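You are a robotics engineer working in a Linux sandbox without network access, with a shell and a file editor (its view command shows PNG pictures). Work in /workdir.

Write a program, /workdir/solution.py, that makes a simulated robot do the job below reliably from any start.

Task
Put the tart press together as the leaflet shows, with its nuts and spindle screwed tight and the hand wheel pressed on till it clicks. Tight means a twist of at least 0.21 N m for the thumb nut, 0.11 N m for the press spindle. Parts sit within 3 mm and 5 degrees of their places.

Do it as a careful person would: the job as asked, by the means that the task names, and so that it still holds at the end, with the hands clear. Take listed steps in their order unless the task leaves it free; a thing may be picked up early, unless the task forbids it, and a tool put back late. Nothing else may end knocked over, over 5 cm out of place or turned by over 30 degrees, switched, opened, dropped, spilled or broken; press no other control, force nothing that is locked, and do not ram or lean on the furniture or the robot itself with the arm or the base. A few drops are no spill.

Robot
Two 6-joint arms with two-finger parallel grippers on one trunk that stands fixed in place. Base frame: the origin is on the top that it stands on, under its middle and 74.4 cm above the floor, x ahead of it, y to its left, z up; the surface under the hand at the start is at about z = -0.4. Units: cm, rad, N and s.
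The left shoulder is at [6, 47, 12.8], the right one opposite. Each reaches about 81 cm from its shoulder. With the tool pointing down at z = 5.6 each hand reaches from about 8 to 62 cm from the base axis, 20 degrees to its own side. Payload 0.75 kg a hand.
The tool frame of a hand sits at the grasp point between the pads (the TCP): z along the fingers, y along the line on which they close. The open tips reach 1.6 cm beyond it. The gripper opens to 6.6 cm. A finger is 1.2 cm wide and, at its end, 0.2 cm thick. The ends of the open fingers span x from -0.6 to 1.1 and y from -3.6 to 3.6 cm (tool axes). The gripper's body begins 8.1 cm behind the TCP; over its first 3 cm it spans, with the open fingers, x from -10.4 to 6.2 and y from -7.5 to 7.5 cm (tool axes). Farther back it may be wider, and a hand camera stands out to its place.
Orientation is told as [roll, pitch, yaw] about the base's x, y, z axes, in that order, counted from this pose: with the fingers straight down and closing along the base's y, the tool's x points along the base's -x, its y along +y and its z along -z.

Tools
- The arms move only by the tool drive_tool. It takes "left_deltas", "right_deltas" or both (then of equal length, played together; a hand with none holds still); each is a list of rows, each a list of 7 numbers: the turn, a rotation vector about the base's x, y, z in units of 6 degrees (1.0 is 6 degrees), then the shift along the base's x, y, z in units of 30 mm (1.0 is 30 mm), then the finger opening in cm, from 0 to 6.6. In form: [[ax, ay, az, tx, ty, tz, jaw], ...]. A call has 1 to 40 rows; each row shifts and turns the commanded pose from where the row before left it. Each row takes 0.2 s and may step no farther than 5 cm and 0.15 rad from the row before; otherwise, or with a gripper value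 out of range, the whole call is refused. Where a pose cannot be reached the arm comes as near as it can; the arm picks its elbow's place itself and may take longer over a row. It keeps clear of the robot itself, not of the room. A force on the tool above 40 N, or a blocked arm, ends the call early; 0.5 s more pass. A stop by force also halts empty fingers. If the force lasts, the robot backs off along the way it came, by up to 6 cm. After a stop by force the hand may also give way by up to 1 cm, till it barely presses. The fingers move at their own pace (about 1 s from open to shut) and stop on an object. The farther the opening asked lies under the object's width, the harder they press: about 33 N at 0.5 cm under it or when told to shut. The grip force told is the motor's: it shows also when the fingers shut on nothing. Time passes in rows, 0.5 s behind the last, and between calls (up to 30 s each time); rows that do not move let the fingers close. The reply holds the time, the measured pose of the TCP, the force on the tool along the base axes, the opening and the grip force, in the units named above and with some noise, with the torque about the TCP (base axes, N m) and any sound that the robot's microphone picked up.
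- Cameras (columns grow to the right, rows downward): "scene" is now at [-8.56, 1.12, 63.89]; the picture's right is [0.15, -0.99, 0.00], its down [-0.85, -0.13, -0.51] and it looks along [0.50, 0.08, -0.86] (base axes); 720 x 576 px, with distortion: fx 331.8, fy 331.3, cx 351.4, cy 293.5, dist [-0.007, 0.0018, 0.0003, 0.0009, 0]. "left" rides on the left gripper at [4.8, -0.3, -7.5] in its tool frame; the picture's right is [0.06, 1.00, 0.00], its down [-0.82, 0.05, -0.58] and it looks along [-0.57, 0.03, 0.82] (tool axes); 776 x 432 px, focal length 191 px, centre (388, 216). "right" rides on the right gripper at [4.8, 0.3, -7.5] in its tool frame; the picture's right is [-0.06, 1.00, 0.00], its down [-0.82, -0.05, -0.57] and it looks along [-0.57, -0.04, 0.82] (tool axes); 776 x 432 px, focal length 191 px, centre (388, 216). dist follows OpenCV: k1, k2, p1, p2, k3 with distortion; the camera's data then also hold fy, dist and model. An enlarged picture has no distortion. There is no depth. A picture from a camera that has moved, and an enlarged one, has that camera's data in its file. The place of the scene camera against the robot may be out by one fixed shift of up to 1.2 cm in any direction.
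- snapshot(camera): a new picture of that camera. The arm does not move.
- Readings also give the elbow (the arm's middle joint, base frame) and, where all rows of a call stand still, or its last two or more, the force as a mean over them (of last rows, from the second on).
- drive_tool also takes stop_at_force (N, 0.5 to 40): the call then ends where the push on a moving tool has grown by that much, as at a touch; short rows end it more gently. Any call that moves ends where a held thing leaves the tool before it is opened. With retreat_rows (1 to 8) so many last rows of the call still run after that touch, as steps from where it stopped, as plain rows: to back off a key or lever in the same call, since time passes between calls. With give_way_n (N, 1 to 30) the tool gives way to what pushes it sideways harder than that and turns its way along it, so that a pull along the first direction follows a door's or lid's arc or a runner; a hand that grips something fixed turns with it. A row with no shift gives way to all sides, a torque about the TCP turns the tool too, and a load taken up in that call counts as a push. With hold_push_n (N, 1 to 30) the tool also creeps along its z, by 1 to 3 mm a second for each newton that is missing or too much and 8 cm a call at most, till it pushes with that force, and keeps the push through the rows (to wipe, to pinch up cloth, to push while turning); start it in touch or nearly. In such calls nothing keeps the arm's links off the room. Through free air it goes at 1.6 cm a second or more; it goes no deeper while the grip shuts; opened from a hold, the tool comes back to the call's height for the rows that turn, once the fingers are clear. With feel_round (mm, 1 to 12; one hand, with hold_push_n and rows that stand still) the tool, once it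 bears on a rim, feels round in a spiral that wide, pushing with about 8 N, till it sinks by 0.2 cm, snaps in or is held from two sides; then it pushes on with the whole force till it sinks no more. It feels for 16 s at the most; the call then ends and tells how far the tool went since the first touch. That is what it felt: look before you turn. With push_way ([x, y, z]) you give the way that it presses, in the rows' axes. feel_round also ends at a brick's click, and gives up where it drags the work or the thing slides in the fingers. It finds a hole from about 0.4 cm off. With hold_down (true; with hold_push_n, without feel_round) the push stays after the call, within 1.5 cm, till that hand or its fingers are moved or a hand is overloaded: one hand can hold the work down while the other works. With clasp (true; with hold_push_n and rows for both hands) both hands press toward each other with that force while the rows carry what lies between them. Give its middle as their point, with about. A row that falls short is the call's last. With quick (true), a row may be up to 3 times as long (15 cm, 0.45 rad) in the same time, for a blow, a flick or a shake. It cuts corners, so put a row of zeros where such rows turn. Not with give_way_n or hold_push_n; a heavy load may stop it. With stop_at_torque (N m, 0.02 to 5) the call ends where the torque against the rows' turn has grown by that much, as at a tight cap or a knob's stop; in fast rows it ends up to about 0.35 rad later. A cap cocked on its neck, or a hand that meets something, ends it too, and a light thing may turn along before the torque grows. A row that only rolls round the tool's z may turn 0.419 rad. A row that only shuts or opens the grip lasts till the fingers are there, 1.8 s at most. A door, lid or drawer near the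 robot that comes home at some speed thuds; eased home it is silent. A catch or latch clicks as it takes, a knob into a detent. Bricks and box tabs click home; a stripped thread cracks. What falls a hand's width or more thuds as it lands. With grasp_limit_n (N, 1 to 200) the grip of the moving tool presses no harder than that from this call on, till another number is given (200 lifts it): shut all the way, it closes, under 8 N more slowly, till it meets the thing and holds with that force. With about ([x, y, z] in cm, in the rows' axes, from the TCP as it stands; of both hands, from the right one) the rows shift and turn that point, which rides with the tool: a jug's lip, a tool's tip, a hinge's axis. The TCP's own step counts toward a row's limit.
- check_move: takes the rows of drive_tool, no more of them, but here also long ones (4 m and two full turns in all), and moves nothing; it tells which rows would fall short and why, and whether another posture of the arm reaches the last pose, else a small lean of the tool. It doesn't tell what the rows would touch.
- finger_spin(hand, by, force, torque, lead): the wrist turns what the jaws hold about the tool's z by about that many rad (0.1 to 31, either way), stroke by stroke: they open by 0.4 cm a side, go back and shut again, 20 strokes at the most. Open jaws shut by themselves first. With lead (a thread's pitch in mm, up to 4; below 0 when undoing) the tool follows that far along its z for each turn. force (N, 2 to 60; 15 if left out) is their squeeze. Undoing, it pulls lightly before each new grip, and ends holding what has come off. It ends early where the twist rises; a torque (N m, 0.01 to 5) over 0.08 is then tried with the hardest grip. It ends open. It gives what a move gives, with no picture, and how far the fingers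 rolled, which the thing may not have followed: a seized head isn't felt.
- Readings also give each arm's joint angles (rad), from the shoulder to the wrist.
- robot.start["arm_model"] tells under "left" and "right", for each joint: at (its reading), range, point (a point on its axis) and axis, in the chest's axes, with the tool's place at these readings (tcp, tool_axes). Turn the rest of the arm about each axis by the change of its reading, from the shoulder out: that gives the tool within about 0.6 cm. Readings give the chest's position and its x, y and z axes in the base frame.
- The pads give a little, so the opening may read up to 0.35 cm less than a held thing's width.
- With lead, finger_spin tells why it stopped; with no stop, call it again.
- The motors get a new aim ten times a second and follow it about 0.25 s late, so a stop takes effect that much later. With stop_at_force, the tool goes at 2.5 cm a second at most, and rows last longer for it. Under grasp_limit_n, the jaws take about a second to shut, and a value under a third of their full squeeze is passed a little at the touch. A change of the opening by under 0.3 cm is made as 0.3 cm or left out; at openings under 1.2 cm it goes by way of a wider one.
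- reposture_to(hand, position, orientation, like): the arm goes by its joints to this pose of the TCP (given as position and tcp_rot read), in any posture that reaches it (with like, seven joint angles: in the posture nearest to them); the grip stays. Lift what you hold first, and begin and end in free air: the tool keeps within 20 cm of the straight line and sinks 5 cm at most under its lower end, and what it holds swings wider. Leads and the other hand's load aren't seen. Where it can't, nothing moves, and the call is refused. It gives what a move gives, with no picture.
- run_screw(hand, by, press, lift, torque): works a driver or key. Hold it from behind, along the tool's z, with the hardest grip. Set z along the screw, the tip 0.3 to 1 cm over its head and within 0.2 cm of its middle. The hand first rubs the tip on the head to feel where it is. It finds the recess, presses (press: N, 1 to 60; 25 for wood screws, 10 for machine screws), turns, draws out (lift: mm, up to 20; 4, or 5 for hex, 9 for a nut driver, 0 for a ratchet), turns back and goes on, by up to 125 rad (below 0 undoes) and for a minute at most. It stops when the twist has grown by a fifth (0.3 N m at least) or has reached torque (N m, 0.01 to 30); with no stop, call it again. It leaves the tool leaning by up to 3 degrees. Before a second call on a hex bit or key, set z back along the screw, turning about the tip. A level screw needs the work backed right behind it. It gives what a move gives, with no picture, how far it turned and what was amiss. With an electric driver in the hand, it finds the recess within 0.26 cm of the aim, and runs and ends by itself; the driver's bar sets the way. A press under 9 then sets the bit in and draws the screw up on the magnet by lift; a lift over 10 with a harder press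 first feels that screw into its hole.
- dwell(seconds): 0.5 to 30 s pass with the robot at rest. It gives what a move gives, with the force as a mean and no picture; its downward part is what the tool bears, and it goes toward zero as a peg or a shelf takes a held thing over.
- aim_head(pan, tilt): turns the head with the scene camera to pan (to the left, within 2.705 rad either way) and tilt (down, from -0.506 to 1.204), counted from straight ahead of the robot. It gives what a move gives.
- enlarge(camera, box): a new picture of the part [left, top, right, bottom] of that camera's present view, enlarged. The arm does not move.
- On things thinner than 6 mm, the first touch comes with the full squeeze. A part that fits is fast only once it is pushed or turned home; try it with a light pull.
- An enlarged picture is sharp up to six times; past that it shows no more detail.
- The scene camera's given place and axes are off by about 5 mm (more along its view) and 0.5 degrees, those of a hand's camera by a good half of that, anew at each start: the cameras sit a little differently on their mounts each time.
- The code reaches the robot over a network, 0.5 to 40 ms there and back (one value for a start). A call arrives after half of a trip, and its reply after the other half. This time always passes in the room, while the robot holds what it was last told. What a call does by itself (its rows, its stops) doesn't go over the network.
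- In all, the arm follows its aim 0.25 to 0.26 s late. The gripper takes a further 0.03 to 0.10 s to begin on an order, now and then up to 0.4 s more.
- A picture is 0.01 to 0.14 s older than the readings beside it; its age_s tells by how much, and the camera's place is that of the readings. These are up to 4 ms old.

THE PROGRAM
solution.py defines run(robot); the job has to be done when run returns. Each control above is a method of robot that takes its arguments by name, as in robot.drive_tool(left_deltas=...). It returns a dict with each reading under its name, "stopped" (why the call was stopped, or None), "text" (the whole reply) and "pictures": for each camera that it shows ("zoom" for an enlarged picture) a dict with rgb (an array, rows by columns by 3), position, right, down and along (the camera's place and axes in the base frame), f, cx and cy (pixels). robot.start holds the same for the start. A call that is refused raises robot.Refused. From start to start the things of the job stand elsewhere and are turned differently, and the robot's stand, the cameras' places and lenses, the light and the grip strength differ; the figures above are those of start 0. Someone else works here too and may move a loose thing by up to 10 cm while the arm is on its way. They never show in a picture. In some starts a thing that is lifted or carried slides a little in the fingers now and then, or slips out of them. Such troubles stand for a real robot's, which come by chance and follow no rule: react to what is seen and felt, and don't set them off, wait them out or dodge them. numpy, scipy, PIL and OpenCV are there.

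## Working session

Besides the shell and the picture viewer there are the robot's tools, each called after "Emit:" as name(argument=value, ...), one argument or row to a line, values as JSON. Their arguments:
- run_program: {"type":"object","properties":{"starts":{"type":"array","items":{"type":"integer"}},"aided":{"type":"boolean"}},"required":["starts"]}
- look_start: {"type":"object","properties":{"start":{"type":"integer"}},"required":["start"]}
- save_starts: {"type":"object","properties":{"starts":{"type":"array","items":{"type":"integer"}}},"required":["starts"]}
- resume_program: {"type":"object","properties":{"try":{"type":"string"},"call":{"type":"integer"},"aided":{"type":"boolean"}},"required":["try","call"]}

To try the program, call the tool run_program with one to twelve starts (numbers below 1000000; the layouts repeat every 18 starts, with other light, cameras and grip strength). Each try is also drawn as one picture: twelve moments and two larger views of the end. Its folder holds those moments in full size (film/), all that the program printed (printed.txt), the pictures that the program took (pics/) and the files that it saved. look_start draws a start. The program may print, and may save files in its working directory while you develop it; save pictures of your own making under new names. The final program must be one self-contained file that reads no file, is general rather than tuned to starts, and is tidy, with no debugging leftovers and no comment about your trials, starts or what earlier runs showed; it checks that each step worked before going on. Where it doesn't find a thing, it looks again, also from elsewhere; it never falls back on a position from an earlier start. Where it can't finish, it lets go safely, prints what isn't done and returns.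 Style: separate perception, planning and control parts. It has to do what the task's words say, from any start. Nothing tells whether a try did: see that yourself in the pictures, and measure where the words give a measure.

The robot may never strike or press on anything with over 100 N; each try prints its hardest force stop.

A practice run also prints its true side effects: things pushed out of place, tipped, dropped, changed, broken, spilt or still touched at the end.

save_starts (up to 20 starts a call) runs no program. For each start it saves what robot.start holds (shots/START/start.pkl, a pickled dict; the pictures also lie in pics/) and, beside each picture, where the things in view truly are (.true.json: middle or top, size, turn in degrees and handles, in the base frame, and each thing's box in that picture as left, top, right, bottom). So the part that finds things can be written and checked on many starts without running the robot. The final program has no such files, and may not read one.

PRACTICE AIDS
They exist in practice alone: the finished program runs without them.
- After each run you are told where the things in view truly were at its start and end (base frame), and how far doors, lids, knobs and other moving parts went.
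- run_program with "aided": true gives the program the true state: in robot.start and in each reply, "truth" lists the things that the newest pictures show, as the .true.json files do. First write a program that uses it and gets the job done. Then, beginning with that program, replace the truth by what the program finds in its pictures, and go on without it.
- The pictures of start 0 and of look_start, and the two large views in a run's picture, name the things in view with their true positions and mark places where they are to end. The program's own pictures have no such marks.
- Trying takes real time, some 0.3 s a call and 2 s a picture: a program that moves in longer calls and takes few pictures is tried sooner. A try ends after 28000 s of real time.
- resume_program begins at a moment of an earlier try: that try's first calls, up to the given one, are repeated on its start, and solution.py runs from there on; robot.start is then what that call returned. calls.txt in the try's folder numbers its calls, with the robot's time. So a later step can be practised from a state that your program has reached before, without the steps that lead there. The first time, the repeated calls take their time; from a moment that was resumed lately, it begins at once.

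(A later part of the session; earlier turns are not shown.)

```bash
cd /workdir; cat src/f_world.py; cat dev/debug.py; cat mk.sh
```

```text
# ======================================================================
# Perception: where things, hands and cameras truly are
# ======================================================================

MAP_LOW, MAP_SIZE = np.array([-40.0, -90.0]), (135, 200)
MAP_CELLS = np.stack([*np.mgrid[:MAP_SIZE[0], :MAP_SIZE[1]], np.zeros(MAP_SIZE)], -1) + np.r_[MAP_LOW, 0]


class Linked:
    """A pose, and how its twist depends on the world's unknowns."""

    def __init__(self, frame, slopes):
        self.pose, self.slopes = frame, slopes

    def then(self, step):
        return Linked(self.pose @ step, adjoint(inverse(step)) @ self.slopes)

    def seen_from(self, other):
        step = inverse(other.pose) @ self.pose
        return Linked(step, self.slopes - adjoint(inverse(step)) @ other.slopes)


class Thing:
    """A part of the kit.  Its holder is the table (None), a hand's name or the base; its place is where it is fitted."""

    def __init__(self, kind, slot):
        self.kind, self.shape, self.slot = kind, SHAPES[kind], slot
        self.holder, self.local, self.known, self.place = None, np.eye(4), False, None
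        self.stopovers = 0


class World:
    """One Kalman filter over the poses of all things and the errors of arms and cameras.

    Its axes are those of the base frame, but the table's top is at z = 0.  Beside it there is a map of how high
    foreign things stand and where the table is bare, and a list of the postures in which something went wrong.
    """

    WOBBLE = np.array([0.05, 0.05, 0.05, 0.002, 0.002, 0.002])
    SEEN = 0.45

    def __init__(self, start):
        self.arms = {hand: Arm(start, hand) for hand in HANDS}
        self.angles = {hand: self.arms[hand].read(start) for hand in HANDS}
        self.openings = {hand: start[hand + "_grip_width"] for hand in HANDS}
        self.mounts = {hand: inverse(read_tool(start, hand)) @ Picture(hand, start["pictures"][hand]).stated
                       for hand in HANDS}
        spreads = {"stand": (0, 0, 0.8, 0, 0, 0), "head": (0.7, 0.7, 0.7, 0, 0, 0),
                   ("mount", "scene"): (0.4, 0.4, 0.7, 0.008, 0.008, 0.008)}
        for hand in HANDS:
            spreads["foot", hand] = (0.3, 0.3, 0.3, 0.005, 0.005, 0)
            spreads["offsets", hand] = np.radians([1.0, 1.2, 1.2, 3.0, 2.0, 2.5])
            spreads["sag", hand] = np.radians([0.1, 0.6, 0.6, 0.5, 0.5, 0.1])
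            spreads["wobble", hand] = self.WOBBLE
            spreads["mount", hand] = (0.18, 0.18, 0.28, 0.005, 0.005, 0.005)
        kinds = [kind for kind, count in COUNTS.items() for _ in range(count)]
        slots = [slice(6 * i, 6 * i + 6) for i in range(len(spreads) + len(kinds))]
        self.slots = dict(zip(spreads, slots))
        self.things = [Thing(kind, slot) for kind, slot in zip(kinds, slots[len(spreads):])]
        self.base, self.block = self.of_kind("base")[0], self.of_kind("block")[0]
        self.covariance = np.diag(np.r_[np.concatenate(list(spreads.values())), np.zeros(6 * len(kinds))] ** 2)
        self.mean = np.zeros(len(self.covariance))
        self.heights, self.bare, self.mishaps = np.zeros(MAP_SIZE), np.zeros(MAP_SIZE, bool), []

    def of_kind(self, kind):
        return [thing for thing in self.things if thing.kind == kind]

    def known(self):
        return [thing for thing in self.things if thing.known]

    # ---- poses

    def _table(self):
        return Linked(np.eye(4), np.zeros((6, len(self.mean))))

    def _erring(self, linked, slot):
        result = linked.then(nudged(np.eye(4), self.mean[slot]))
        result.slopes[:, slot] += np.eye(6)
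        return result

    def _stand(self):
        return self._erring(self._table().then(pose(0.5 * UP)), self.slots["stand"])

    def _foot(self, hand):
        shoulder = self.arms[hand].shoulder
        return self._erring(self._stand().then(pose(shoulder)), self.slots["foot", hand]).then(pose(-shoulder))

    def _loads(self, hand, angles):
        """For each joint, what its error grows with."""
        return np.r_[angles[0], self.arms[hand].levers(angles)[1:5], angles[5]]

    def _joint_errors(self, hand, angles):
        return self.mean[self.slots["offsets", hand]] + self.mean[self.slots["sag", hand]] * self._loads(hand, angles)

    def _tool(self, hand, angles):
        true = angles + self._joint_errors(hand, angles)
        frame = self.arms[hand].forward(true)
        result = self._foot(hand).then(frame)
        slopes = (frame[:3, :3].T @ self.arms[hand].jacobian(true).reshape(2, 3, 6)).reshape(6, 6)
        result.slopes[:, self.slots["offsets", hand]] += slopes
        result.slopes[:, self.slots["sag", hand]] += slopes * self._loads(hand, angles)
        return self._erring(result, self.slots["wobble", hand])

    def _camera(self, picture):
        if picture.camera == "scene":
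            stated = self._erring(self._stand(), self.slots["head"]).then(picture.stated)
        else:
            stated = self._tool(picture.camera, self.angles[picture.camera]).then(self.mounts[picture.camera])
        return self._erring(stated, self.slots["mount", picture.camera])

    def _link(self, body):
        if body is None:
            return self._table()
        if body in HANDS:
            return self._tool(body, self.angles[body])
        return self._erring(self._link(body.holder).then(body.local), body.slot)

    def pose(self, body):
        """The pose of a thing, or of a hand's tool."""
        return self._link(body).pose

    def camera(self, picture):
        return self._camera(picture).pose

    def foot(self, hand):
        return self._foot(hand).pose

    def kinematics(self, hand):
        """The arm with its errors as they are now known."""
        return TrueArm(self.arms[hand], self.foot(hand), functools.partial(self._joint_errors, hand),
                       nudged(np.eye(4), self.mean[self.slots["wobble", hand]]))

    def doubt(self, body, other=None):
        """The standard deviations of one body's twist as seen from another."""
        slopes = self._link(body).seen_from(self._link(other)).slopes
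        return np.sqrt(np.maximum(np.diag(slopes @ self.covariance @ slopes.T), 0))

    # ---- events

    def arm_moved(self, hand, angles, opening):
        kept = np.exp(-np.abs(angles - self.angles[hand]).sum())
        slot = self.slots["wobble", hand]
        self.mean[slot] *= kept
        self.covariance[slot] *= kept
        self.covariance[:, slot] *= kept
        self.covariance[slot, slot] += np.diag(self.WOBBLE ** 2 * (1 - kept ** 2))
        self.angles[hand], self.openings[hand] = angles, opening

    def put(self, thing, holder, frame, spread):
        """Starts afresh on a thing that is believed to be at the given pose."""
        thing.local, thing.holder, thing.known = inverse(self.pose(holder)) @ frame, holder, True
        self.mean[thing.slot] = self.covariance[thing.slot] = self.covariance[:, thing.slot] = 0
        self.loosen(thing, spread)

    def forget(self, thing):
        thing.holder, thing.known, thing.place = None, False, None

    def loosen(self, thing, spread):
        """Allows that a thing has shifted and turned by so much, in its holder's axes."""
        axes = np.kron(np.eye(2), thing.local[:3, :3])
        self.covariance[thing.slot, thing.slot] += axes.T @ np.diag(np.square(spread)) @ axes

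    # ---- pictures

    def robot_pieces(self, hand):
        """The corners of convex pieces that enclose an arm."""
        tool = self.pose(hand)
        shoulder, _, elbow, wrist = self.kinematics(hand).joints(self.angles[hand])[:4]
        return ([carried(tool, box_corners(*box)) for box in BODY_BOXES]
                + [beam_corners(shoulder, elbow, 3.0), beam_corners(elbow, wrist, 3.5),
                   box_corners((-6.5, -6.5, -10), (6.5, 6.5, 3)) + shoulder])

    def cover_robot(self, picture):
        back = inverse(self.camera(picture))
        for box in TRUNK_BOXES:
            picture.cover(carried(back, box_corners(*box)), 0)
        for hand in HANDS:
            pieces = [carried(self.pose(hand), piece) for piece in finger_pieces(self.openings[hand])]
            for piece in pieces + (self.robot_pieces(hand) if hand != picture.camera else []):
                picture.cover(carried(back, piece), 0.012 if hand == picture.camera else 0.006)

    def shown_edges(self, picture, shape, frame, but=None, most=300):
        """The edges of a shape at some pose that the picture can show, and their share of all that face it."""
        camera = self.camera(picture)
        seen = inverse(camera) @ frame
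        eye, middle = inverse(seen)[:3, 3], carried(seen, shape.middle)
        leeway = picture.size / 2 + 2 * shape.bound * picture.focal / max(middle[2] - shape.bound, 0.1)
        if middle[2] < -shape.bound or (np.abs(picture.pixels(middle) - picture.size / 2) > leeway).any():
            return np.zeros((0, 11)), 0.0
        edges = shape.edges(eye, float(np.clip(5 * np.linalg.norm(middle) / picture.focal, 0.02 * shape.bound + 0.06, 1)))
        lifted = edges[:, :3] + 0.05 * edges[:, 6:9]
        facing = ~shape.hides(lifted, eye)
        edges, lifted = edges[facing], carried(frame, lifted[facing])
        points = carried(seen, edges[:, :3])
        shown = picture.cells(picture.pixels(points))[2] & (points[:, 2] > 2.5)
        for other in self.known():
            if other is not but and shown.any():
                back = inverse(self.pose(other))
                shown[shown] = ~other.shape.hides(carried(back, lifted[shown]), carried(back, camera[:3, 3]))
        share = edges[shown, 9].sum() / max(edges[:, 9].sum(), 1)
        edges = edges[shown]
        return edges[np.linspace(0, len(edges) - 1, min(most, len(edges))).astype(int)], share

    def fit_fingers(self, picture):
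        """Finds how a hand's camera sits from the fingers in its picture, which must not be covered yet."""
        hand = picture.camera
        return self._fit(picture, {hand: finger_edges(self.openings[hand])}, True)[hand]

    def fit(self, picture, things, search=True, most=10):
        """Corrects the estimate by a picture.  Tells for each thing in view what share of its edges was met."""
        shown = {thing: self.shown_edges(picture, thing.shape, self.pose(thing), thing)[0] for thing in things}
        ranked = sorted(shown, key=lambda thing: -shown[thing][:, 9].sum())[:most]
        shown = {thing: shown[thing] for thing in ranked if shown[thing][:, 9].sum() >= 8}
        return self._fit(picture, shown, search) if shown else {}

    def _fit(self, picture, shown, search):
        prior, bodies = self.mean.copy(), list(shown)
        parts = [slice(7 * i, 7 * i + 7) for i in range(len(bodies))]
        play = np.concatenate([[0.012] * 3 + [0.012 / (10 if body in HANDS else body.shape.bound)] * 3 + [0.6]
                               for body in bodies]) ** 2
        own, met = np.zeros(len(play)), np.ones(len(bodies))
        rounds = [None] * search + [(4.0, 2.8, 2.0), (1.6, 1.1, 0.7, 0.4, 0.2), (0.3, 0.0, 0.0)]
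        for doubts in rounds:
            camera = self._camera(picture)
            links = [self._link(body).seen_from(camera) for body in bodies]
            slopes = np.concatenate([np.pad(link.slopes, ((0, 1), (0, 0))) for link in links])
            gain = self.covariance @ slopes.T
            spread = slopes @ gain + np.diag(play)
            outlines = [Outline(picture, nudged(link.pose, own[part][:6]), shown[body])
                        for body, link, part in zip(bodies, links, parts)]
            now = slopes @ (self.mean - prior) + own
            drawn = now * (np.arange(len(now)) % 7 < 6)
            if doubts is None:
                pull = coarse_match(picture, outlines, spread)
            else:
                trusted = met >= self.SEEN * (doubts is rounds[-1])
                for outline in outlines:
                    outline.probe(picture, 2 * doubts[0] + 2)
                for doubt in doubts:
                    stiffness, force = np.zeros_like(spread), np.zeros(len(now))
                    for i in np.flatnonzero(trusted):
                        part = parts[i]
                        stiffness[part, part], force[part], met[i] = outlines[i].pull((now - drawn)[part], doubt)
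                    softness = np.linalg.inv(np.eye(len(now)) + stiffness @ spread)
                    pull = softness @ (force + stiffness @ now)
                    now = spread @ pull
            self.mean, own = prior + gain @ pull, play * pull
        self.covariance -= gain @ softness @ stiffness @ gain.T
        self.covariance = (self.covariance + self.covariance.T) / 2
        for thing in self.things:
            thing.local = nudged(thing.local, self.mean[thing.slot])
            self.mean[thing.slot] = 0
        return dict(zip(bodies, met))


def coarse_match(picture, outlines, spread):
    """Tries the three ways in which the outlines may be farthest off.  Gives the best as a pull on the spread."""
    values, vectors = np.linalg.eigh(spread)
    root = vectors * np.sqrt(values)
    flow = np.concatenate([outline.flow @ root[7 * i:7 * i + 6] for i, outline in enumerate(outlines)])
    _, sizes, ways = np.linalg.svd(flow.reshape(-1, len(root)) / np.sqrt(len(flow)), full_matrices=False)
    if sizes[0] < 2.0:
        return np.zeros(len(root))
    step = max(2.0, np.cbrt(np.prod(6.4 * sizes[:3]) / 12000), sizes[0] / 10)
    counts = np.floor(3.2 * sizes[:3] / step)
    grid = np.array(list(itertools.product(*[np.arange(-n, n + 1) * step / size for n, size in zip(counts, sizes)])))
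    grid = grid[np.linalg.norm(grid, axis=1) < 3.7]
    some = slice(None, None, 1 + len(flow) // 300)
    pixels, normals, weights = (np.concatenate([getattr(outline, name) for outline in outlines])[some]
                                for name in ("pixels", "normals", "weights"))
    moves = (flow[some] @ ways[:3].T).astype(np.float32)
    row, column, shown = picture.cells(pixels.astype(np.float32) + np.einsum("nij,gj->gni", moves, grid.astype(np.float32)))
    layers = picture.edge_layers(int(np.clip(max(0.8 * step, np.linalg.norm(sizes[3:])), 2, 7)))
    scores = np.where(shown, layers[layer_of(normals), row, column], 40) @ weights / weights.sum() / 255
    best = grid[np.argmax(scores - 0.006 * (grid ** 2).sum(1))]
    return vectors @ (best @ ways[:3] / np.sqrt(values))




# ---- development hooks
import pickle, time, traceback, os, sys
np.set_printoptions(suppress=True, linewidth=200, precision=2)
DBG = dict(n=0, t0=time.time(), t=0, pic=0)
def log(*a):
    with open('log.txt', 'a') as f: print(f"{DBG['n']}|{DBG['t']:.0f}", *a, file=f)
class Spy:
    def __init__(s, r): s.r = r; s.start = r.start; s.Refused = r.Refused
    def __getattr__(s, name):
        def f(**k):
            DBG['n'] += 1; r = getattr(s.r, name)(**k); DBG['t'] = r.get('time_s', DBG['t'])
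            odd = {a: b for a, b in r.items() if not a.startswith(('left', 'right', 'chest', 'head', 'time', 'text', 'pictures', 'truth', 'stopped', 'stops so'))}
            if r.get('stopped') or odd and name not in ('enlarge', 'snapshot') or 'sound' in r['text'] or 'hear' in r['text']:
                log('!', name, {a: b for a, b in k.items() if 'deltas' not in a}, r.get('stopped'), odd, r['text'].split('time_s')[0][:400])
            if 'truth' in r: DBG['truth'] = r['truth']
            return r
        return f
def draw(w, pic, met):
    im = pic.rgb.copy(); back = inverse(w.camera(pic))
    cv2.drawContours(im, cv2.findContours(pic.covered, cv2.RETR_LIST, cv2.CHAIN_APPROX_SIMPLE)[0], -1, (0, 160, 255), 1)
    for t in w.known():
        e = w.shown_edges(pic, t.shape, w.pose(t), t)[0]
        if not len(e): continue
        px = pic.pixels(carried(back @ w.pose(t), e[:, :3]))
        for p, k in zip(px, e[:, 9]): cv2.circle(im, tuple(np.rint(p * 8).astype(int)), 5, (255, 0, 255) if k == 1 else (0, 255, 255), -1, cv2.LINE_AA, 3)
        if t in met:
            for c, k in (((0, 0, 0), 3), ((255, 255, 255), 1)): cv2.putText(im, f'{t.kind} {met[t]:.2f}', (int(px[:, 0].min()), max(12, int(px[:, 1].min()) - 3)), 0, .42, c, k)
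    os.makedirs('ov', exist_ok=True); cv2.imwrite(f"ov/{DBG['n']:04d}.jpg", im[..., ::-1])
def wrap(cls, name, before=None, after=None):
    old = getattr(cls, name)
    def new(self, *a, **k):
        c = before(self, *a, **k) if before else None
        r = old(self, *a, **k)
        if after: after(self, r, c, *a, **k)
        return r
    setattr(cls, name, new)
U = np.array([10, 10, 10, 57.3, 57.3, 57.3])
def f1(v): return '[' + ' '.join(f'{x:.1f}' for x in v) + ']'
def told(T): return f1(np.r_[T[:3, 3] * 10, np.degrees(np.arcsin(T[:2, 2])), np.degrees(yaw_of(T))])
wrap(Worker, 'picture', after=lambda s, r, c, *a, **k: DBG.update(last=r))
def after_look(s, r, c, hand, focus=(), *a, **k):
    draw(s.world, DBG['last'], r); w = s.world
    log('  look', 'tool', f1(twist_between(c[0], hand.tool) * U), f"base {r.get(w.base, 0):.2f}", f1((twist_between(c[1], w.pose(w.base)) * U)[[0, 1, 5]]), *[f"{t.kind} {r.get(t, 0):.2f} {f1(twist_between(p, t.local) * U)}" for t, p in zip(focus, c[2])])
wrap(Worker, 'look', lambda s, hand, focus=(), *a, **k: (hand.tool, s.world.pose(s.world.base), [t.local for t in focus]), after_look)
def after_detect(s, r, c, pic, *a, **k):
    draw(s.world, pic, {}); log('detect', pic.camera, 'missing', [t.kind for t in s.world.things if not t.known], 'new', *[f'{t.kind}{f1(s.world.pose(t)[:2, 3])}' for t in s.world.known() if t not in c])
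wrap(Worker, 'detect', lambda s, *a, **k: s.world.known(), after_detect)
wrap(Worker, 'calibrate', after=lambda s, r, c, h: log('calibrated', h.name, np.degrees(s.world.mean[s.world.slots['offsets', h.name]]), s.world.mean[s.world.slots['mount', h.name]] * U, s.world.doubt(h.name) * U))
wrap(Worker, 'descend', lambda s, *a: DBG['n'], lambda s, r, c, h, t, p, z, *a: log('  desc', DBG['n'] - c, f'to {z:.2f} got {r:.2f}', f1((h.miss(t, p) * U)[[0, 1, 3, 4, 5]]), f1(h.reply[h.name + '_ft_force'])))
wrap(Fitter, 'grip', lambda s, t, c, *a: log('take', t.kind, c.hand, f'cost {c.cost:.1f}', told(c.tool), f1(s.room(s.hands[c.hand]).solve(c.tool))), lambda s, r, c, t, *a: log('  took', f'{r.opening:.2f}', r.reply[r.name + '_grip_force']))
wrap(Fitter, 'release', lambda s, h, *a: h.load, lambda s, r, c, *a: log('put', c.kind, c.holder and 'on ' + getattr(c.holder, 'kind', 'hand'), told(c.local)))
def rec(s, r, c, control, **k):
    with open('rec.pkl', 'ab') as f: pickle.dump(dict(n=DBG['n'], hand=s.name, control=control, by=sys._getframe(3).f_code.co_name, aim=s.aim.copy(), q=s.angles.copy(), tool=s.tool, load=s.load and s.load.kind, r={a: b for a, b in r.items() if a not in ('pictures', 'truth')}, k=k), f)
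wrap(Hand, 'call', after=rec)
wrap(World, 'forget', lambda s, t: log('FORGET', t.kind, told(s.pose(t))))
_si = Setback.__init__
def _sinit(s, *a): _si(s, *a); log('SETBACK', *a)
Setback.__init__ = _sinit
def save(s, *a, **k):
    w = s.world; ix = lambda h: w.things.index(h) if isinstance(h, Thing) else h
    os.makedirs('st', exist_ok=True); log('STEP', *[getattr(x, 'kind', x) for x in a])
    pickle.dump(dict(n=DBG['n'], start=s.robot.start if not os.path.exists('st/first.pkl') else None, mean=w.mean, cov=w.covariance, angles=w.angles, openings=w.openings, things=[(ix(t.holder), t.local, t.known, t.place) for t in w.things], terrain=(w.heights, w.bare), hands={n: (h.aim, h.jaw) for n, h in s.hands.items()}, done=getattr(s, 'done', None)), open(f"st/{DBG['n']}.pkl", 'wb'))
    if not os.path.exists('st/first.pkl'): os.link(f"st/{DBG['n']}.pkl", 'st/first.pkl')
def restore(robot, path):
    d = pickle.load(open(path, 'rb')); robot.start = pickle.load(open(os.path.dirname(path) + '/first.pkl', 'rb'))['start']; s = Fitter(robot); w = s.world
    w.mean, w.covariance, w.angles, w.openings, (w.heights, w.bare), DBG['n'] = d['mean'], d['cov'], d['angles'], d['openings'], d['terrain'], d['n']
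    if d['done'] is not None: s.done = d['done']
    for t, (h, t.local, t.known, t.place) in zip(w.things, d['things']): t.holder = w.things[h] if isinstance(h, int) else h
    for n, h in s.hands.items(): h.aim, h.jaw = d['hands'][n]
    return s
wrap(Fitter, 'accomplish', lambda s, st, x: s.is_done(st, x) or save(s, st, x))
wrap(Fitter, 'recover', after=lambda s, *a: save(s, 'recovered'))
wrap(Fitter, 'tighten', lambda s, *a: DBG['n'], lambda s, r, c, h, t, *a: log('tighten', r, DBG['n'] - c, h.twist, told(t.local), f'lean {np.degrees(angle_between(-h.tool[:3, 2], UP)):.0f}', f1(h.angles)))
wrap(Fitter, 'press', after=lambda s, r, c, t, *a: log('pressed', told(t.local)))
def print(*a, **k):
    if k or not str(a[0]).startswith('Setback'): __import__('builtins').print(*a, **k)
wrap(Fitter, 'assemble', after=lambda s, *a: save(s))
_run = run
def run(robot):
    try:
        if RESUME: (globals().get('experiment') or Fitter.assemble)(restore(Spy(robot), RESUME))
        else: _run(Spy(robot))
    except Exception: log(traceback.format_exc()[-900:]); print('EXC')
    log('END real', round(time.time() - DBG['t0']), 'cpu', round(time.process_time()))
#!/bin/bash
# mk.sh [state.pkl [experiment.py]] : development build ; mk.sh final : clean build
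cd /workdir; cat src/*.py > solution.py
[ "$1" = final ] && exit 0
[ -n "$1" ] && echo "RESUME='/workdir/$1'" >> solution.py || echo "RESUME=None" >> solution.py
cat dev/debug.py $2 >> solution.py; python -c "import ast;ast.parse(open('/workdir/solution.py').read())"
```

```bash
cd /workdir; for s in 26 29; do echo == $s; grep -v '^[0-9|]*   ' runs/030_start$s/log.txt | cut -c1-150 | uniq | grep -v '^[0-9|]* \(take\|STEP\)' | awk '{k=$0; sub(/^[0-9|]* /,"",k); if(!(k in s)){print; s[k]=1}}'; done
```

```text
== 26
9|11 detect scene missing [] new leaflet[54.9 4.9] base[39.5 8.8] peg[23.8 -11.6] peg[38.9 20.5] die[31.3 -22.3] die[44.5 -5.3] tin[29.3 -36.7] tin[34
9|11 detect scene missing [] new
19|43 calibrated right [ 0.67  0.12 -0.81 -1.17  1.32 -0.4 ] [ 0.38  0.56 -1.26  0.26 -0.05 -0.13] [3.11 3.68 0.57 0.12 0.11 0.36]
30|65 calibrated left [-0.86 -0.87  0.06  2.84  0.35  2.22] [ 1.45 -3.74  0.69 -0.05  0.14 -0.25] [2.31 2.33 0.43 0.1  0.11 0.24]
73|107 put peg on base [-38.3 1.3 25.4 0.4 0.0 -19.3]
95|128 pressed [-38.2 0.6 27.8 0.0 0.1 -19.3]
95|128 SETBACK the peg doesn't sit in its place
119|154 pressed [-37.6 -1.0 26.0 -1.4 -0.5 -19.3]
146|185 pressed [-35.6 0.3 24.2 -1.3 0.3 -19.3]
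172|218 put peg None [150.6 49.1 -0.0 -0.0 0.0 101.6]
278|324 SETBACK the peg doesn't go home
294|346 put peg None [151.0 50.2 0.0 -0.1 -0.0 106.7]
336|392 put peg on base [36.6 -0.9 24.8 -1.1 -0.3 -141.8]
360|416 pressed [36.3 0.0 26.1 -1.2 -0.0 -141.8]
384|442 pressed [36.7 -1.0 25.5 -1.8 -0.2 -141.8]
409|474 pressed [38.5 -1.0 25.6 -1.6 -1.3 -141.9]
434|503 pressed [36.2 1.1 26.5 1.8 -4.2 -142.0]
460|534 pressed [36.8 0.9 24.9 1.1 -3.4 -141.9]
484|565 pressed [37.9 1.1 24.4 0.8 -2.9 -141.9]
517|601 put die on base [-36.4 -1.0 27.6 0.1 -0.1 -62.9]
541|637 put die None [140.5 50.8 -0.0 -0.0 0.0 33.4]
579|685 put die on base [37.4 -0.5 28.1 1.0 -0.1 -23.8]
606|720 put tin None [349.5 210.1 0.0 -0.0 -0.0 14.4]
633|748 put tin on base [-36.5 -0.7 40.4 0.2 -0.2 19.3]
663|791 put tin None [139.9 49.7 -0.0 -0.0 -0.0 34.2]
689|827 put tin on base [38.3 -0.5 41.0 0.7 -0.2 82.8]
729|873 put spring on base [-96.1 -1.3 20.6 0.4 0.3 -0.2]
768|946 put spring on base [97.3 -0.8 21.3 -0.7 0.8 38.6]
799|983 put plate on base [-1.1 1.1 92.7 0.2 0.5 -179.9]
843|1032 put bush on base [-96.9 -0.9 95.1 -0.6 1.0 4.6]
864|1054 pressed [-96.9 -1.1 90.7 0.4 0.7 4.6]
911|1106 put bush on base [98.5 -0.6 93.8 -0.3 -0.2 -63.0]
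938|1157 pressed [98.5 -0.5 90.4 -0.7 0.1 -63.0]
963|1196 put punch None [150.9 1.3 0.0 -0.0 -0.0 38.8]
993|1235 put punch on base [-37.5 1.3 69.6 0.2 0.2 63.3]
1020|1273 put punch None [149.9 -0.1 0.0 -0.0 -0.0 29.1]
1089|1348 put punch on base [37.5 -0.1 69.1 -0.1 0.1 63.2]
1123|1386 put bar on base [0.3 1.6 113.3 -0.3 -0.9 179.4]
1153|1422 put bridge on base [-0.3 0.1 140.0 0.1 0.3 -180.0]
1180|1454 put nut on base [-96.6 -0.3 162.9 1.0 1.4 9.7]
1243|1550 tighten True 8 0.39 [-97.1 0.1 156.7 1.8 0.6 9.7] lean 0 [-1.0 0.4 1.2 -0.1 1.5 -0.5]
1269|1580 put nut on base [91.2 4.6 156.3 -6.6 1.2 -87.1]
1270|1582 SETBACK the nut doesn't sit in its place
1305|1619 put nut on base [99.1 1.8 170.8 -2.5 2.3 -87.5]
1316|1639 FORGET nut [491.3 96.8 171.6 -6.5 -2.7 -78.9]
1316|1639 SETBACK the nut was missed by the fingers
1325|1650 detect scene missing [] new nut[43.0 21.9]
1352|1684 put nut on base [97.6 -0.3 163.4 -0.7 0.2 14.4]
1369|1711 FORGET nut [488.4 96.1 162.8 -0.0 0.2 22.8]
1380|1725 detect scene missing ['nut'] new
1380|1725 detect scene missing [] new nut[73.2 58.2]
1380|1725 SETBACK no grasp suits the nut
1380|1725 END real 2627 cpu 171
== 29
9|11 detect scene missing [] new leaflet[55.1 1.5] base[38.2 1.9] peg[25.6 -10.2] peg[45.2 33.7] die[9.5 -11.9] die[14.0 -24.6] tin[23.6 2.8] tin[23.6
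9|11 detect scene missing [] new
19|39 calibrated right [ 0.87 -0.24 -0.13 -3.29 -1.22  0.19] [0.13 1.6  3.05 0.14 0.31 0.2 ] [3.11 3.76 0.55 0.12 0.11 0.36]
30|62 calibrated left [-0.9  -0.91 -0.45  1.5  -2.59  0.42] [-1.51  1.76 -3.17 -0.12  0.08  0.08] [2.33 2.35 0.45 0.1  0.11 0.24]
68|111 put peg on base [-37.1 0.3 23.5 0.0 -0.1 -96.8]
105|163 put peg on base [37.6 0.3 24.5 -0.3 -0.2 -179.9]
129|186 pressed [37.6 0.4 25.8 -0.3 -0.3 -179.9]
129|186 SETBACK the peg doesn't sit in its place
154|213 pressed [38.3 -0.5 24.0 -2.9 -1.1 -179.9]
200|276 put die on base [-36.1 -0.7 27.9 -0.3 -0.2 -37.7]
245|328 put die on base [37.7 -0.2 28.2 0.0 -0.2 10.0]
275|369 put tin None [149.8 -0.5 0.0 0.0 0.0 -9.7]
304|410 put tin on base [-36.4 0.0 40.0 0.2 0.4 -47.9]
407|521 SETBACK the tin doesn't go home
428|546 put tin None [149.0 0.7 0.0 -0.0 -0.0 87.5]
529|660 put tin None [120.6 90.4 0.0 -0.0 -0.0 77.3]
555|688 put tin on base [37.3 -0.4 40.3 1.4 -1.5 -58.2]
593|738 put spring on base [-96.2 -0.9 22.2 -1.6 0.7 -67.9]
620|775 put spring None [149.7 -11.3 -0.0 0.1 -0.1 68.4]
684|852 put spring on base [96.3 0.1 22.0 0.6 1.1 14.5]
725|906 put plate on base [0.3 0.1 91.8 -0.0 -0.2 179.8]
769|965 put bush on base [-96.3 -0.6 93.4 -0.0 0.2 -140.6]
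815|1024 put bush on base [96.4 0.9 92.0 0.7 -0.7 165.2]
846|1069 put punch on base [-36.4 0.5 69.0 -0.4 0.2 -57.9]
870|1101 put punch None [149.8 -0.5 0.0 -0.0 -0.1 48.4]
902|1142 put punch on base [37.2 -0.2 69.2 -0.1 -0.0 -19.5]
936|1179 put bar on base [0.5 0.2 113.8 0.1 -0.1 0.1]
971|1224 put bridge on base [2.0 -0.7 141.7 -0.6 0.8 179.8]
1008|1274 put nut on base [-96.7 -1.0 163.8 -0.7 0.5 -145.4]
1095|1382 tighten False 43 0.09 [-97.1 -0.3 157.5 0.0 -1.2 -145.4] lean 1 [0.9 0.5 0.9 0.1 1.7 0.7]
1109|1400 tighten True 6 0.34 [-97.2 -0.2 156.5 0.0 -1.3 -145.4] lean 1 [0.9 0.5 0.9 0.1 1.7 -0.5]
1137|1441 put nut on base [97.0 -0.4 164.0 1.0 -0.5 -165.5]
1213|1541 tighten False 36 0.03 [97.0 -0.1 158.7 0.2 -1.2 -165.5] lean 1 [-0.8 0.5 1.1 -0.0 1.6 0.8]
1241|1572 tighten True 14 0.34 [97.0 -0.2 156.9 0.2 -1.1 -165.5] lean 1 [-0.8 0.5 1.1 -0.0 1.6 -0.3]
1243|1575 SETBACK no grasp suits the spindle
1246|1589 END real 2527 cpu 108
```

```bash
cd /workdir; grep -v '^[0-9|]*   ' runs/030_start19/log.txt | cut -c1-400 | uniq | awk '{k=$0; sub(/^[0-9|]* /,"",k); if(!(k in s)){print; s[k]=1}}'; cat src/c_parts.py
```

```text
9|11 detect scene missing [] new leaflet[50.0 9.1] base[35.7 3.7] peg[33.7 -12.0] peg[12.3 20.1] die[8.2 -14.8] die[24.1 2.5] tin[22.1 -30.1] tin[42.6 -24.4] spring[15.2 -34.5] spring[34.8 -40.9] plate[21.7 38.0] bush[10.6 -2.9] bush[25.5 -5.6] punch[40.2 -16.5] punch[54.4 -29.6] bar[41.0 23.3] bridge[30.2 37.1] nut[46.8 34.9] nut[7.2 34.9] spindle[40.3 45.8] wheel[25.7 -15.1] block[38.8 40.5]
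9|11 detect scene missing [] new
19|39 calibrated right [-1.14 -0.29 -0.12  3.52  0.81  0.97] [ 1.87 -0.97  8.48  0.27  0.07  0.09] [3.09 3.77 0.52 0.12 0.11 0.37]
30|60 calibrated left [-0.45 -0.57 -0.1   0.32 -0.98  3.69] [ 0.95  0.27 -2.34 -0.07 -0.16 -0.3 ] [2.31 2.29 0.42 0.1  0.11 0.24]
30|60 STEP peg -3.7
30|60 take peg right cost 1.8 [341.7 -120.2 24.2 0.0 0.0 112.2] [0.9 0.5 1.6 -0.1 1.0 2.1]
88|139 put peg on base [-37.6 -1.0 24.0 0.8 0.4 106.4]
111|174 pressed [-36.3 0.6 24.1 -0.2 -0.5 106.4]
111|174 STEP peg 3.7
111|174 take peg left cost 1.0 [127.4 200.7 24.2 0.0 0.0 102.5] [-1.3 0.0 2.3 0.0 0.8 -0.0]
147|211 put peg on base [37.9 0.2 24.6 -0.3 -0.4 -62.8]
167|230 pressed [38.0 0.7 27.0 -0.4 -0.7 -62.8]
167|230 SETBACK the peg doesn't sit in its place
168|232 STEP recovered
191|256 pressed [36.9 -0.3 22.9 0.7 -0.6 -62.8]
191|256 STEP die -3.7
191|256 take die left cost 1.6 [245.4 25.0 24.2 0.0 0.0 112.2] [-1.2 0.6 1.4 -0.0 1.2 -0.1]
235|305 put die on base [-37.9 -0.0 28.1 -0.4 -1.0 29.3]
235|305 STEP die 3.7
235|305 take die right cost 2.4 [86.8 -145.6 24.5 -23.9 -2.1 5.1] [1.3 0.2 2.1 0.4 1.0 -2.2]
276|359 put die on base [37.2 -0.6 28.1 0.0 -0.1 145.5]
276|359 STEP tin -3.7
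276|359 take tin right cost 1.8 [431.9 -239.6 28.7 0.0 0.0 -111.9] [0.6 0.4 1.7 -0.1 1.0 -0.6]
305|398 put tin None [190.3 19.6 0.0 0.0 0.0 4.4]
305|398 take tin left cost 1.7 [190.5 19.0 29.0 3.5 -11.5 106.9] [-1.3 0.4 1.7 0.0 0.8 -0.1]
335|438 put tin None [80.1 129.2 0.0 0.0 0.0 -14.1]
335|438 take tin left cost 1.7 [80.0 126.7 28.7 -0.0 -0.0 88.4] [-1.5 0.2 2.1 -0.0 0.9 0.0]
363|468 put tin None [80.1 129.3 -0.0 -0.0 0.0 -14.2]
363|468 take tin left cost 1.7 [80.0 126.8 28.7 0.0 -0.0 88.2] [-1.5 0.2 2.1 0.0 0.9 0.0]
443|552 SETBACK the tin doesn't go home
461|578 put tin None [80.6 129.8 -0.0 -0.0 0.0 -9.4]
461|578 take tin left cost 1.8 [80.6 129.1 29.0 0.6 -12.0 93.1] [-1.5 0.1 2.2 0.0 0.7 -0.1]
487|606 put tin None [80.7 129.8 0.0 0.0 0.0 -14.1]
487|606 take tin left cost 1.8 [80.7 129.2 29.0 -0.4 -12.0 88.4] [-1.5 0.1 2.2 -0.0 0.7 0.1]
514|634 put tin None [80.4 129.1 0.0 0.0 0.0 -9.9]
514|634 take tin left cost 1.8 [80.5 128.5 29.0 0.5 -12.0 92.6] [-1.5 0.1 2.2 -0.0 0.7 -0.0]
540|661 put tin None [80.3 128.7 0.0 -0.0 0.0 -9.2]
540|661 take tin left cost 1.8 [80.4 128.1 29.0 0.7 -12.0 93.2] [-1.5 0.1 2.2 -0.0 0.7 -0.1]
567|689 put tin None [78.7 127.7 0.0 0.0 0.0 -10.2]
567|689 take tin left cost 1.8 [78.8 127.1 29.0 0.5 -12.0 92.2] [-1.5 0.1 2.2 -0.0 0.7 -0.0]
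594|717 put tin None [79.9 129.6 0.0 0.0 0.0 -8.6]
594|717 take tin left cost 1.8 [79.9 129.0 29.0 0.8 -12.0 93.8] [-1.5 0.1 2.2 0.0 0.7 -0.1]
621|745 put tin None [78.8 129.1 0.0 0.0 0.0 -9.4]
621|745 take tin left cost 1.8 [78.9 128.5 29.0 0.6 -12.0 93.1] [-1.5 0.1 2.2 -0.0 0.7 -0.1]
649|774 put tin None [80.8 127.8 0.0 0.0 0.0 -14.3]
649|774 take tin left cost 1.8 [80.8 127.2 29.0 -0.4 -12.0 88.2] [-1.5 0.1 2.2 -0.0 0.7 0.1]
675|801 put tin None [80.4 129.1 0.0 0.0 0.0 -14.3]
675|801 take tin left cost 1.8 [80.4 128.5 29.0 -0.4 -12.0 88.2] [-1.5 0.1 2.2 -0.0 0.7 0.1]
702|830 put tin None [79.9 127.2 0.0 0.0 0.0 -9.6]
702|830 STEP
703|834 END real 863 cpu 72
# ======================================================================
# The kit
# ======================================================================

PILLARS, SEATS = (-9.7, 9.7), (-3.7, 3.7)
SHOULDER_TOP, STUD_TOP = 14.05, 16.7


def drilled(length, width, height, holes, chamfer=0.08):
    slab = Slab(length, width, height, 0.64, 0.02, [(x, radius + chamfer + 0.02) for x, radius in holes])
    return [slab] + [bore(x, radius, 0, height, chamfer) for x, radius in holes]


SHAPES = {
    "base": Shape(
        Slab(25, 11, 2.12, 0.3, 0.14, [(x, 1.05) for x in SEATS]),
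        *[Lathe([(2.76, 2.12), (2.76, 2.8), (1.09, 2.8), (1.0, 2.7), (1.0, 2.2), (0, 2.2)], x) for x in SEATS],
        *[Lathe([(0.8, 2.12), (0.8, SHOULDER_TOP - 0.1), (0.7, SHOULDER_TOP), (0, SHOULDER_TOP)], x) for x in PILLARS],
        *[Lathe([(0.39, SHOULDER_TOP), (0.39, STUD_TOP - 0.1), (0.29, STUD_TOP), (0, STUD_TOP)], x, 0.015)
          for x in PILLARS]),
    "peg": Shape(Lathe([(0, 0), (0.8, 0), (0.94, 0.14), (0.94, 1.64), (0.8, 1.78), (0, 1.78)])),
    "die": Shape(Lathe([(1.0, 0), (2.72, 0), (2.8, 0.08), (2.8, 2.57), (2.76, 2.61), (2.44, 2.61), (1.7, 1.22),
                        (1.14, 1.22), (1.0, 1.08), (1.0, 0)])),
    "tin": Shape(Lathe([(0, 0), (1.6, 0), (2.66, 2.07), (1.55, 0.08), (0, 0.08)], rough=0.06)),
    "spring": Shape(Lathe([(0.95, 0), (1.25, 0), (1.4, 0.15), (1.4, 6.75), (1.25, 6.9), (1.1, 6.9), (0.95, 6.75),
                           (0.95, 0)], rough=0.05, creases=False)),
    "plate": Shape(*drilled(23.22, 5.62, 1.2, [(x, 1.22) for x in PILLARS] + [(x, 2.22) for x in SEATS])),
    "bush": Shape(Lathe([(0.85, 0), (0.95, 0), (1.04, 0.1), (1.04, 1.2), (1.45, 1.2), (1.45, 2.2), (0.95, 2.2),
                         (0.85, 2.1), (0.85, 0)])),
    "punch": Shape(Lathe([(0, 0), (1.39, 0), (2.15, 1.7), (2.15, 3.52), (2.6, 3.52), (2.6, 4.52), (0.6, 4.52),
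                          (0.6, 5.4), (0.5, 5.5), (0, 5.5)])),
    "bar": Shape(*drilled(11.01, 2.81, 1.2, [(x, 0.67) for x in SEATS])),
    "bridge": Shape(*drilled(23.21, 3.61, 1.6, [(x, 0.45) for x in PILLARS]),
                    Lathe([(1.5, 1.6), (1.5, 2.34), (1.44, 2.4), (0.74, 2.4), (0.64, 2.3), (0.64, 1.6)])),
    "nut": Shape(Lathe([(0, 0), (0.9, 0), (0.9, 0.35), (1.46, 0.35), (1.46, 1.57), (0, 1.57)], rough=0.05),
                 Lathe([(0.46, 1.58), (0.38, 1.575)])),
    "spindle": Shape(Lathe([(0, 0), (0.46, 0), (0.56, 0.1), (0.56, 4.4)], rough=0.04),
                     Lathe([(0, 4.4), (1.39, 4.4), (1.39, 5.8), (0, 5.8)], rough=0.02),
                     Lathe([(0.5, 5.8), (0.5, 6.9), (0.4, 7.0), (0, 7.0)])),
    "wheel": Shape(Lathe([(0, 0), (1.37, 0), (1.37, 1.5)]),
                   Lathe([(0, 1.5), (2.76, 1.5), (2.76, 2.4), (2.46, 2.7), (1.95, 2.7), (1.75, 2.33), (0, 2.33)],
                         rough=0.05)),
    "block": Shape(*drilled(6.02, 6.02, 2.9, [(0, 0.7)])),
    "leaflet": Shape(Board(41.75, 30.2, np.pi / 6, np.linspace(0.92, 27.3, 4), np.linspace(-20.18, 20.18, 6)),
                     Board(41.75, 18, np.pi / 2)),
}

COUNTS = {"leaflet": 1, "base": 1, "peg": 2, "die": 2, "tin": 2, "spring": 2, "plate": 1, "bush": 2, "punch": 2,
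          "bar": 1, "bridge": 1, "nut": 2, "spindle": 1, "wheel": 1, "block": 1}
COLOURS = {"leaflet": "printed", "base": "green", "peg": "blue", "die": "yellow", "tin": "metal", "spring": "yellow",
           "plate": "pale", "bush": "dark", "punch": "pale", "bar": "blue", "bridge": "green", "nut": "dark",
           "spindle": "metal", "wheel": "red", "block": "brown"}

# Where a part is gripped: its width there, the height of that place, how far the fingertips go past it, the squeeze.
Grip = collections.namedtuple("Grip", "width height depth force")
GRIPS = {"peg": Grip(1.88, 1.25, 0.45, 20), "die": Grip(5.6, 1.6, 0.8, 25), "tin": Grip(5.32, 2.0, 0.75, 6),
         "spring": Grip(2.8, 6.2, 0.7, 15), "plate": Grip(5.62, 0.7, 0.5, 200), "bush": Grip(2.9, 1.8, 0.4, 20),
         "punch": Grip(5.2, 4.12, 0.4, 25), "bar": Grip(2.81, 0.7, 0.5, 25), "bridge": Grip(3.61, 0.85, 0.6, 200),
         "nut": Grip(2.92, 1.0, 0.6, 20), "spindle": Grip(2.78, 5.1, 0.7, 200), "wheel": Grip(5.52, 2.0, 0.7, 25)}
SCREWED = ("nut", "spindle")


# ======================================================================
# The robot's build
# ======================================================================

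# Sections of a finger in tool axes: z, least and most x, and its inner and outer y beyond half the opening.
FINGER_SECTIONS = np.array([(1.62, -0.23, 0.8, 0.0, 0.2), (-3.4, -2.0, 1.9, 0.4, 2.4),
                            (-4.6, -2.6, 2.6, 0.4, 2.7), (-7.3, -2.7, 2.5, 0.4, 2.95)])
# A finger's outline as the hand's camera sees it, and the stretches of it that serve as landmarks.
FINGER_OUTLINE = np.array([(1.91, 2.6, -4.0), (0.762, 0.169, 1.684), (0.8, -0.019, 1.603),
                           (-0.226, -0.008, 1.638), (-2.216, 0.544, -4.0)])
FINGER_STRETCHES = ((0, 0.45, 0.97, 18), (2, 0.15, 0.85, 7), (3, 0.03, 0.6, 18))
# Boxes of the gripper's body in tool axes: rail, back plate, camera, camera housing and its bracket, motors.
BODY_BOXES = (((-2.0, -7.6, -10), (2.3, 7.6, -7.2)), ((-3.3, -5.0, -10), (2.9, 5.0, -9.3)),
              ((2.3, -1.4, -9.2), (6.3, 1.4, -6.9)), ((-11.4, -2.2, -13.7), (-6.5, 2.2, -9.3)),
              ((-6.5, -2.0, -13.5), (-4.0, 2.0, -11.0)), ((-4.1, -2.2, -17), (3.0, 2.2, -9.3)))
# Boxes of the trunk and of the mast that leans back from it to the head.
TRUNK_BOXES = ([((-4.6, -4.6, 0), (4.6, 4.6, 4)), ((-3.2, -3.2, 4), (3.2, 3.2, 13))]
               + [((-0.5 - 0.29 * z, -2, z), (5.2 - 0.29 * z, 2, z + 6)) for z in range(13, 55, 6)])


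def box_corners(low, high):
    return np.array(list(itertools.product(*zip(low, high))), float)


def beam_corners(a, b, half):
    length = np.linalg.norm(b - a)
    return carried(pose(a, turn_between(UP, unit(b - a))), box_corners((-half,) * 3, (half, half, length + half)))


def finger_pieces(opening):
    """The corners of the convex pieces of both fingers."""
    return [np.array([(x, side * (opening / 2 + y), s[0]) for s in pair for x in s[1:3] for y in s[3:]])
            for side in (-1, 1) for pair in zip(FINGER_SECTIONS, FINGER_SECTIONS[1:])]


def finger_edges(opening):
    rows = []
    for i, first, last, count in FINGER_STRETCHES:
        a, b = FINGER_OUTLINE[i:i + 2] + (0, opening / 2, 0)
        for share, mirror in itertools.product(np.linspace(first, last, count), ((1, 1, 1), (1, -1, 1))):
            rows.append(np.r_[(a + share * (b - a)) * mirror, unit(b - a) * mirror, 0, 0, 0, 1, 0])
    return np.array(rows)
```

```bash
cd /workdir; ls runs/030_start26 runs/030_start26/film | head -40; cat runs/030_start26/printed.txt | tail -5; sed -n '/^30|65 STEP/,/^146|185 pressed/p' runs/030_start26/log.txt | cut -c1-170
```

```text
runs/030_start26:
calls.txt
film
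film.png
log.txt
ov
pics
printed.txt
rec.pkl
solution.py
st

runs/030_start26/film:
00_0s.png
01_70s.png
02_116s.png
03_162s.png
04_255s.png
05_395s.png
06_609s.png
07_796s.png
08_1004s.png
09_1194s.png
10_1474s.png
11_1725s.png
Not fitted: nut, spindle, wheel.
30|65 STEP peg -3.7
30|65 take peg left cost 1.0 [388.7 198.0 24.2 0.0 0.0 160.9] [-0.7 0.4 1.7 -0.0 1.0 -0.4]
32|67   look tool [1.8 1.1 -0.1 0.0 -0.1 -0.0] base 0.76 [0.4 -0.2 -0.0] peg 0.88 [0.6 -0.1 0.0 0.0 0.0 0.0]
38|74   desc 6 to 0.00 got -0.03 [-0.2 -0.0 0.0 0.1 0.3] [2.3 -2.3 4.7]
39|75   took 1.78 18.3
41|77   look tool [-0.1 -0.0 0.5 0.0 -0.0 0.0] base 0.73 [0.1 -0.2 -0.0] peg 0.87 [0.2 -0.1 -0.4 -0.2 -0.2 0.0]
43|80   look tool [0.4 -0.1 -0.3 -0.1 -0.1 0.1] base 0.85 [-0.0 -0.2 -0.0] peg 0.80 [0.0 0.1 -0.5 0.6 0.8 0.0]
47|84   desc 4 to 1.50 got 1.37 [0.9 -0.2 0.1 0.0 0.0] [11.1 -14.0 -1.2]
48|84   look tool [0.1 -0.0 0.4 -0.0 0.0 0.0] base 0.80 [-0.0 -0.1 -0.0] peg 0.84 [-0.4 0.1 0.5 -0.3 0.1 -0.0]
55|90   desc 7 to 0.60 got 0.46 [-0.0 -0.6 1.1 0.3 0.3] [6.3 -8.3 0.8]
60|95   desc 5 to -0.60 got 0.06 [-0.3 -0.2 1.7 0.7 0.3] [4.2 -4.9 12.9]
69|103   desc 9 to -0.60 got 0.06 [-0.4 -0.0 2.7 1.4 0.3] [-7.4 8.4 33.6]
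73|107   look tool [-0.1 -0.2 -0.1 -0.0 -0.0 0.0] base 0.84 [-0.2 -0.3 -0.1] peg 0.87 [-1.6 0.8 3.4 -0.2 0.4 0.0]
73|107 put peg on base [-38.3 1.3 25.4 0.4 0.0 -19.3]
75|108   look tool [0.2 -0.3 0.0 0.0 0.0 -0.1] base 0.87 [-0.1 0.1 0.0]
81|114   desc 6 to 1.18 got 1.09 [-0.4 0.5 0.1 0.1 -0.1] [1.1 -2.5 4.3]
91|124   desc 10 to -0.52 got 0.81 [-0.8 1.6 1.3 0.8 0.2] [-3.1 2.2 35.7]
95|128   look tool [0.4 -0.5 -0.1 -0.1 0.0 -0.0] base 0.84 [-0.1 -0.0 0.0] peg 0.88 [0.1 -0.6 2.3 0.2 -0.2 -0.0]
95|128 pressed [-38.2 0.6 27.8 0.0 0.1 -19.3]
95|128 SETBACK the peg doesn't sit in its place
96|130 STEP recovered
98|133   look tool [0.5 -0.4 0.0 0.1 -0.1 0.1] base 0.85 [0.1 0.2 -0.0]
103|138   desc 5 to 1.18 got 1.21 [-0.3 -0.3 0.1 0.1 0.2] [1.0 -1.8 4.2]
114|149   desc 11 to -0.52 got 0.57 [-1.9 1.5 1.2 0.9 0.2] [-2.3 6.3 36.1]
119|154   look tool [0.2 0.0 0.1 0.1 -0.0 -0.0] base 0.85 [0.1 -0.1 -0.0] peg 0.89 [-0.1 -0.5 2.2 0.8 -1.0 -0.0]
119|154 pressed [-37.6 -1.0 26.0 -1.4 -0.5 -19.3]
119|154 SETBACK the peg doesn't sit in its place
120|155 STEP recovered
122|162   look tool [0.9 0.6 0.2 -0.1 0.0 -0.0] base 0.82 [0.2 -0.1 0.0]
128|168   desc 6 to 1.18 got 1.06 [0.1 -0.2 -0.0 0.0 0.2] [1.1 -0.9 4.6]
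141|180   desc 13 to -0.52 got 0.81 [-2.3 1.4 1.5 0.7 -0.1] [-5.6 11.5 36.9]
146|185   look tool [0.5 -0.1 -0.0 0.0 0.1 0.1] base 0.84 [0.0 -0.0 0.0] peg 0.90 [0.7 0.9 1.2 -0.5 -0.4 0.0]
146|185 pressed [-35.6 0.3 24.2 -1.3 0.3 -19.3]
```

```bash
cd /workdir; cat ov.sh; ./ov.sh 030_start26 73 95 119 146
```

```text
#!/bin/bash
# ov.sh run n n n : montage of overlays -> /tmp/m.png
r=$1; shift; python - "$r" "$@" <<'P'
import sys,cv2,numpy as np,glob
ims=[]
for n in sys.argv[2:]:
    im=cv2.imread(f'/workdir/runs/{sys.argv[1]}/ov/{int(n):04d}.jpg'); 
    if len(sys.argv)>3: im=cv2.resize(im,(776,432),interpolation=cv2.INTER_AREA)
    cv2.putText(im,n,(5,425),0,.6,(0,255,255),2); ims.append(im)
if len(ims)>1:
    ims+=[0*ims[0]]*(len(ims)%2); ims=[np.vstack([np.hstack(ims[i:i+2]) for i in range(0,len(ims),2)])]
cv2.imwrite('/tmp/m.png',ims[0])
P
```

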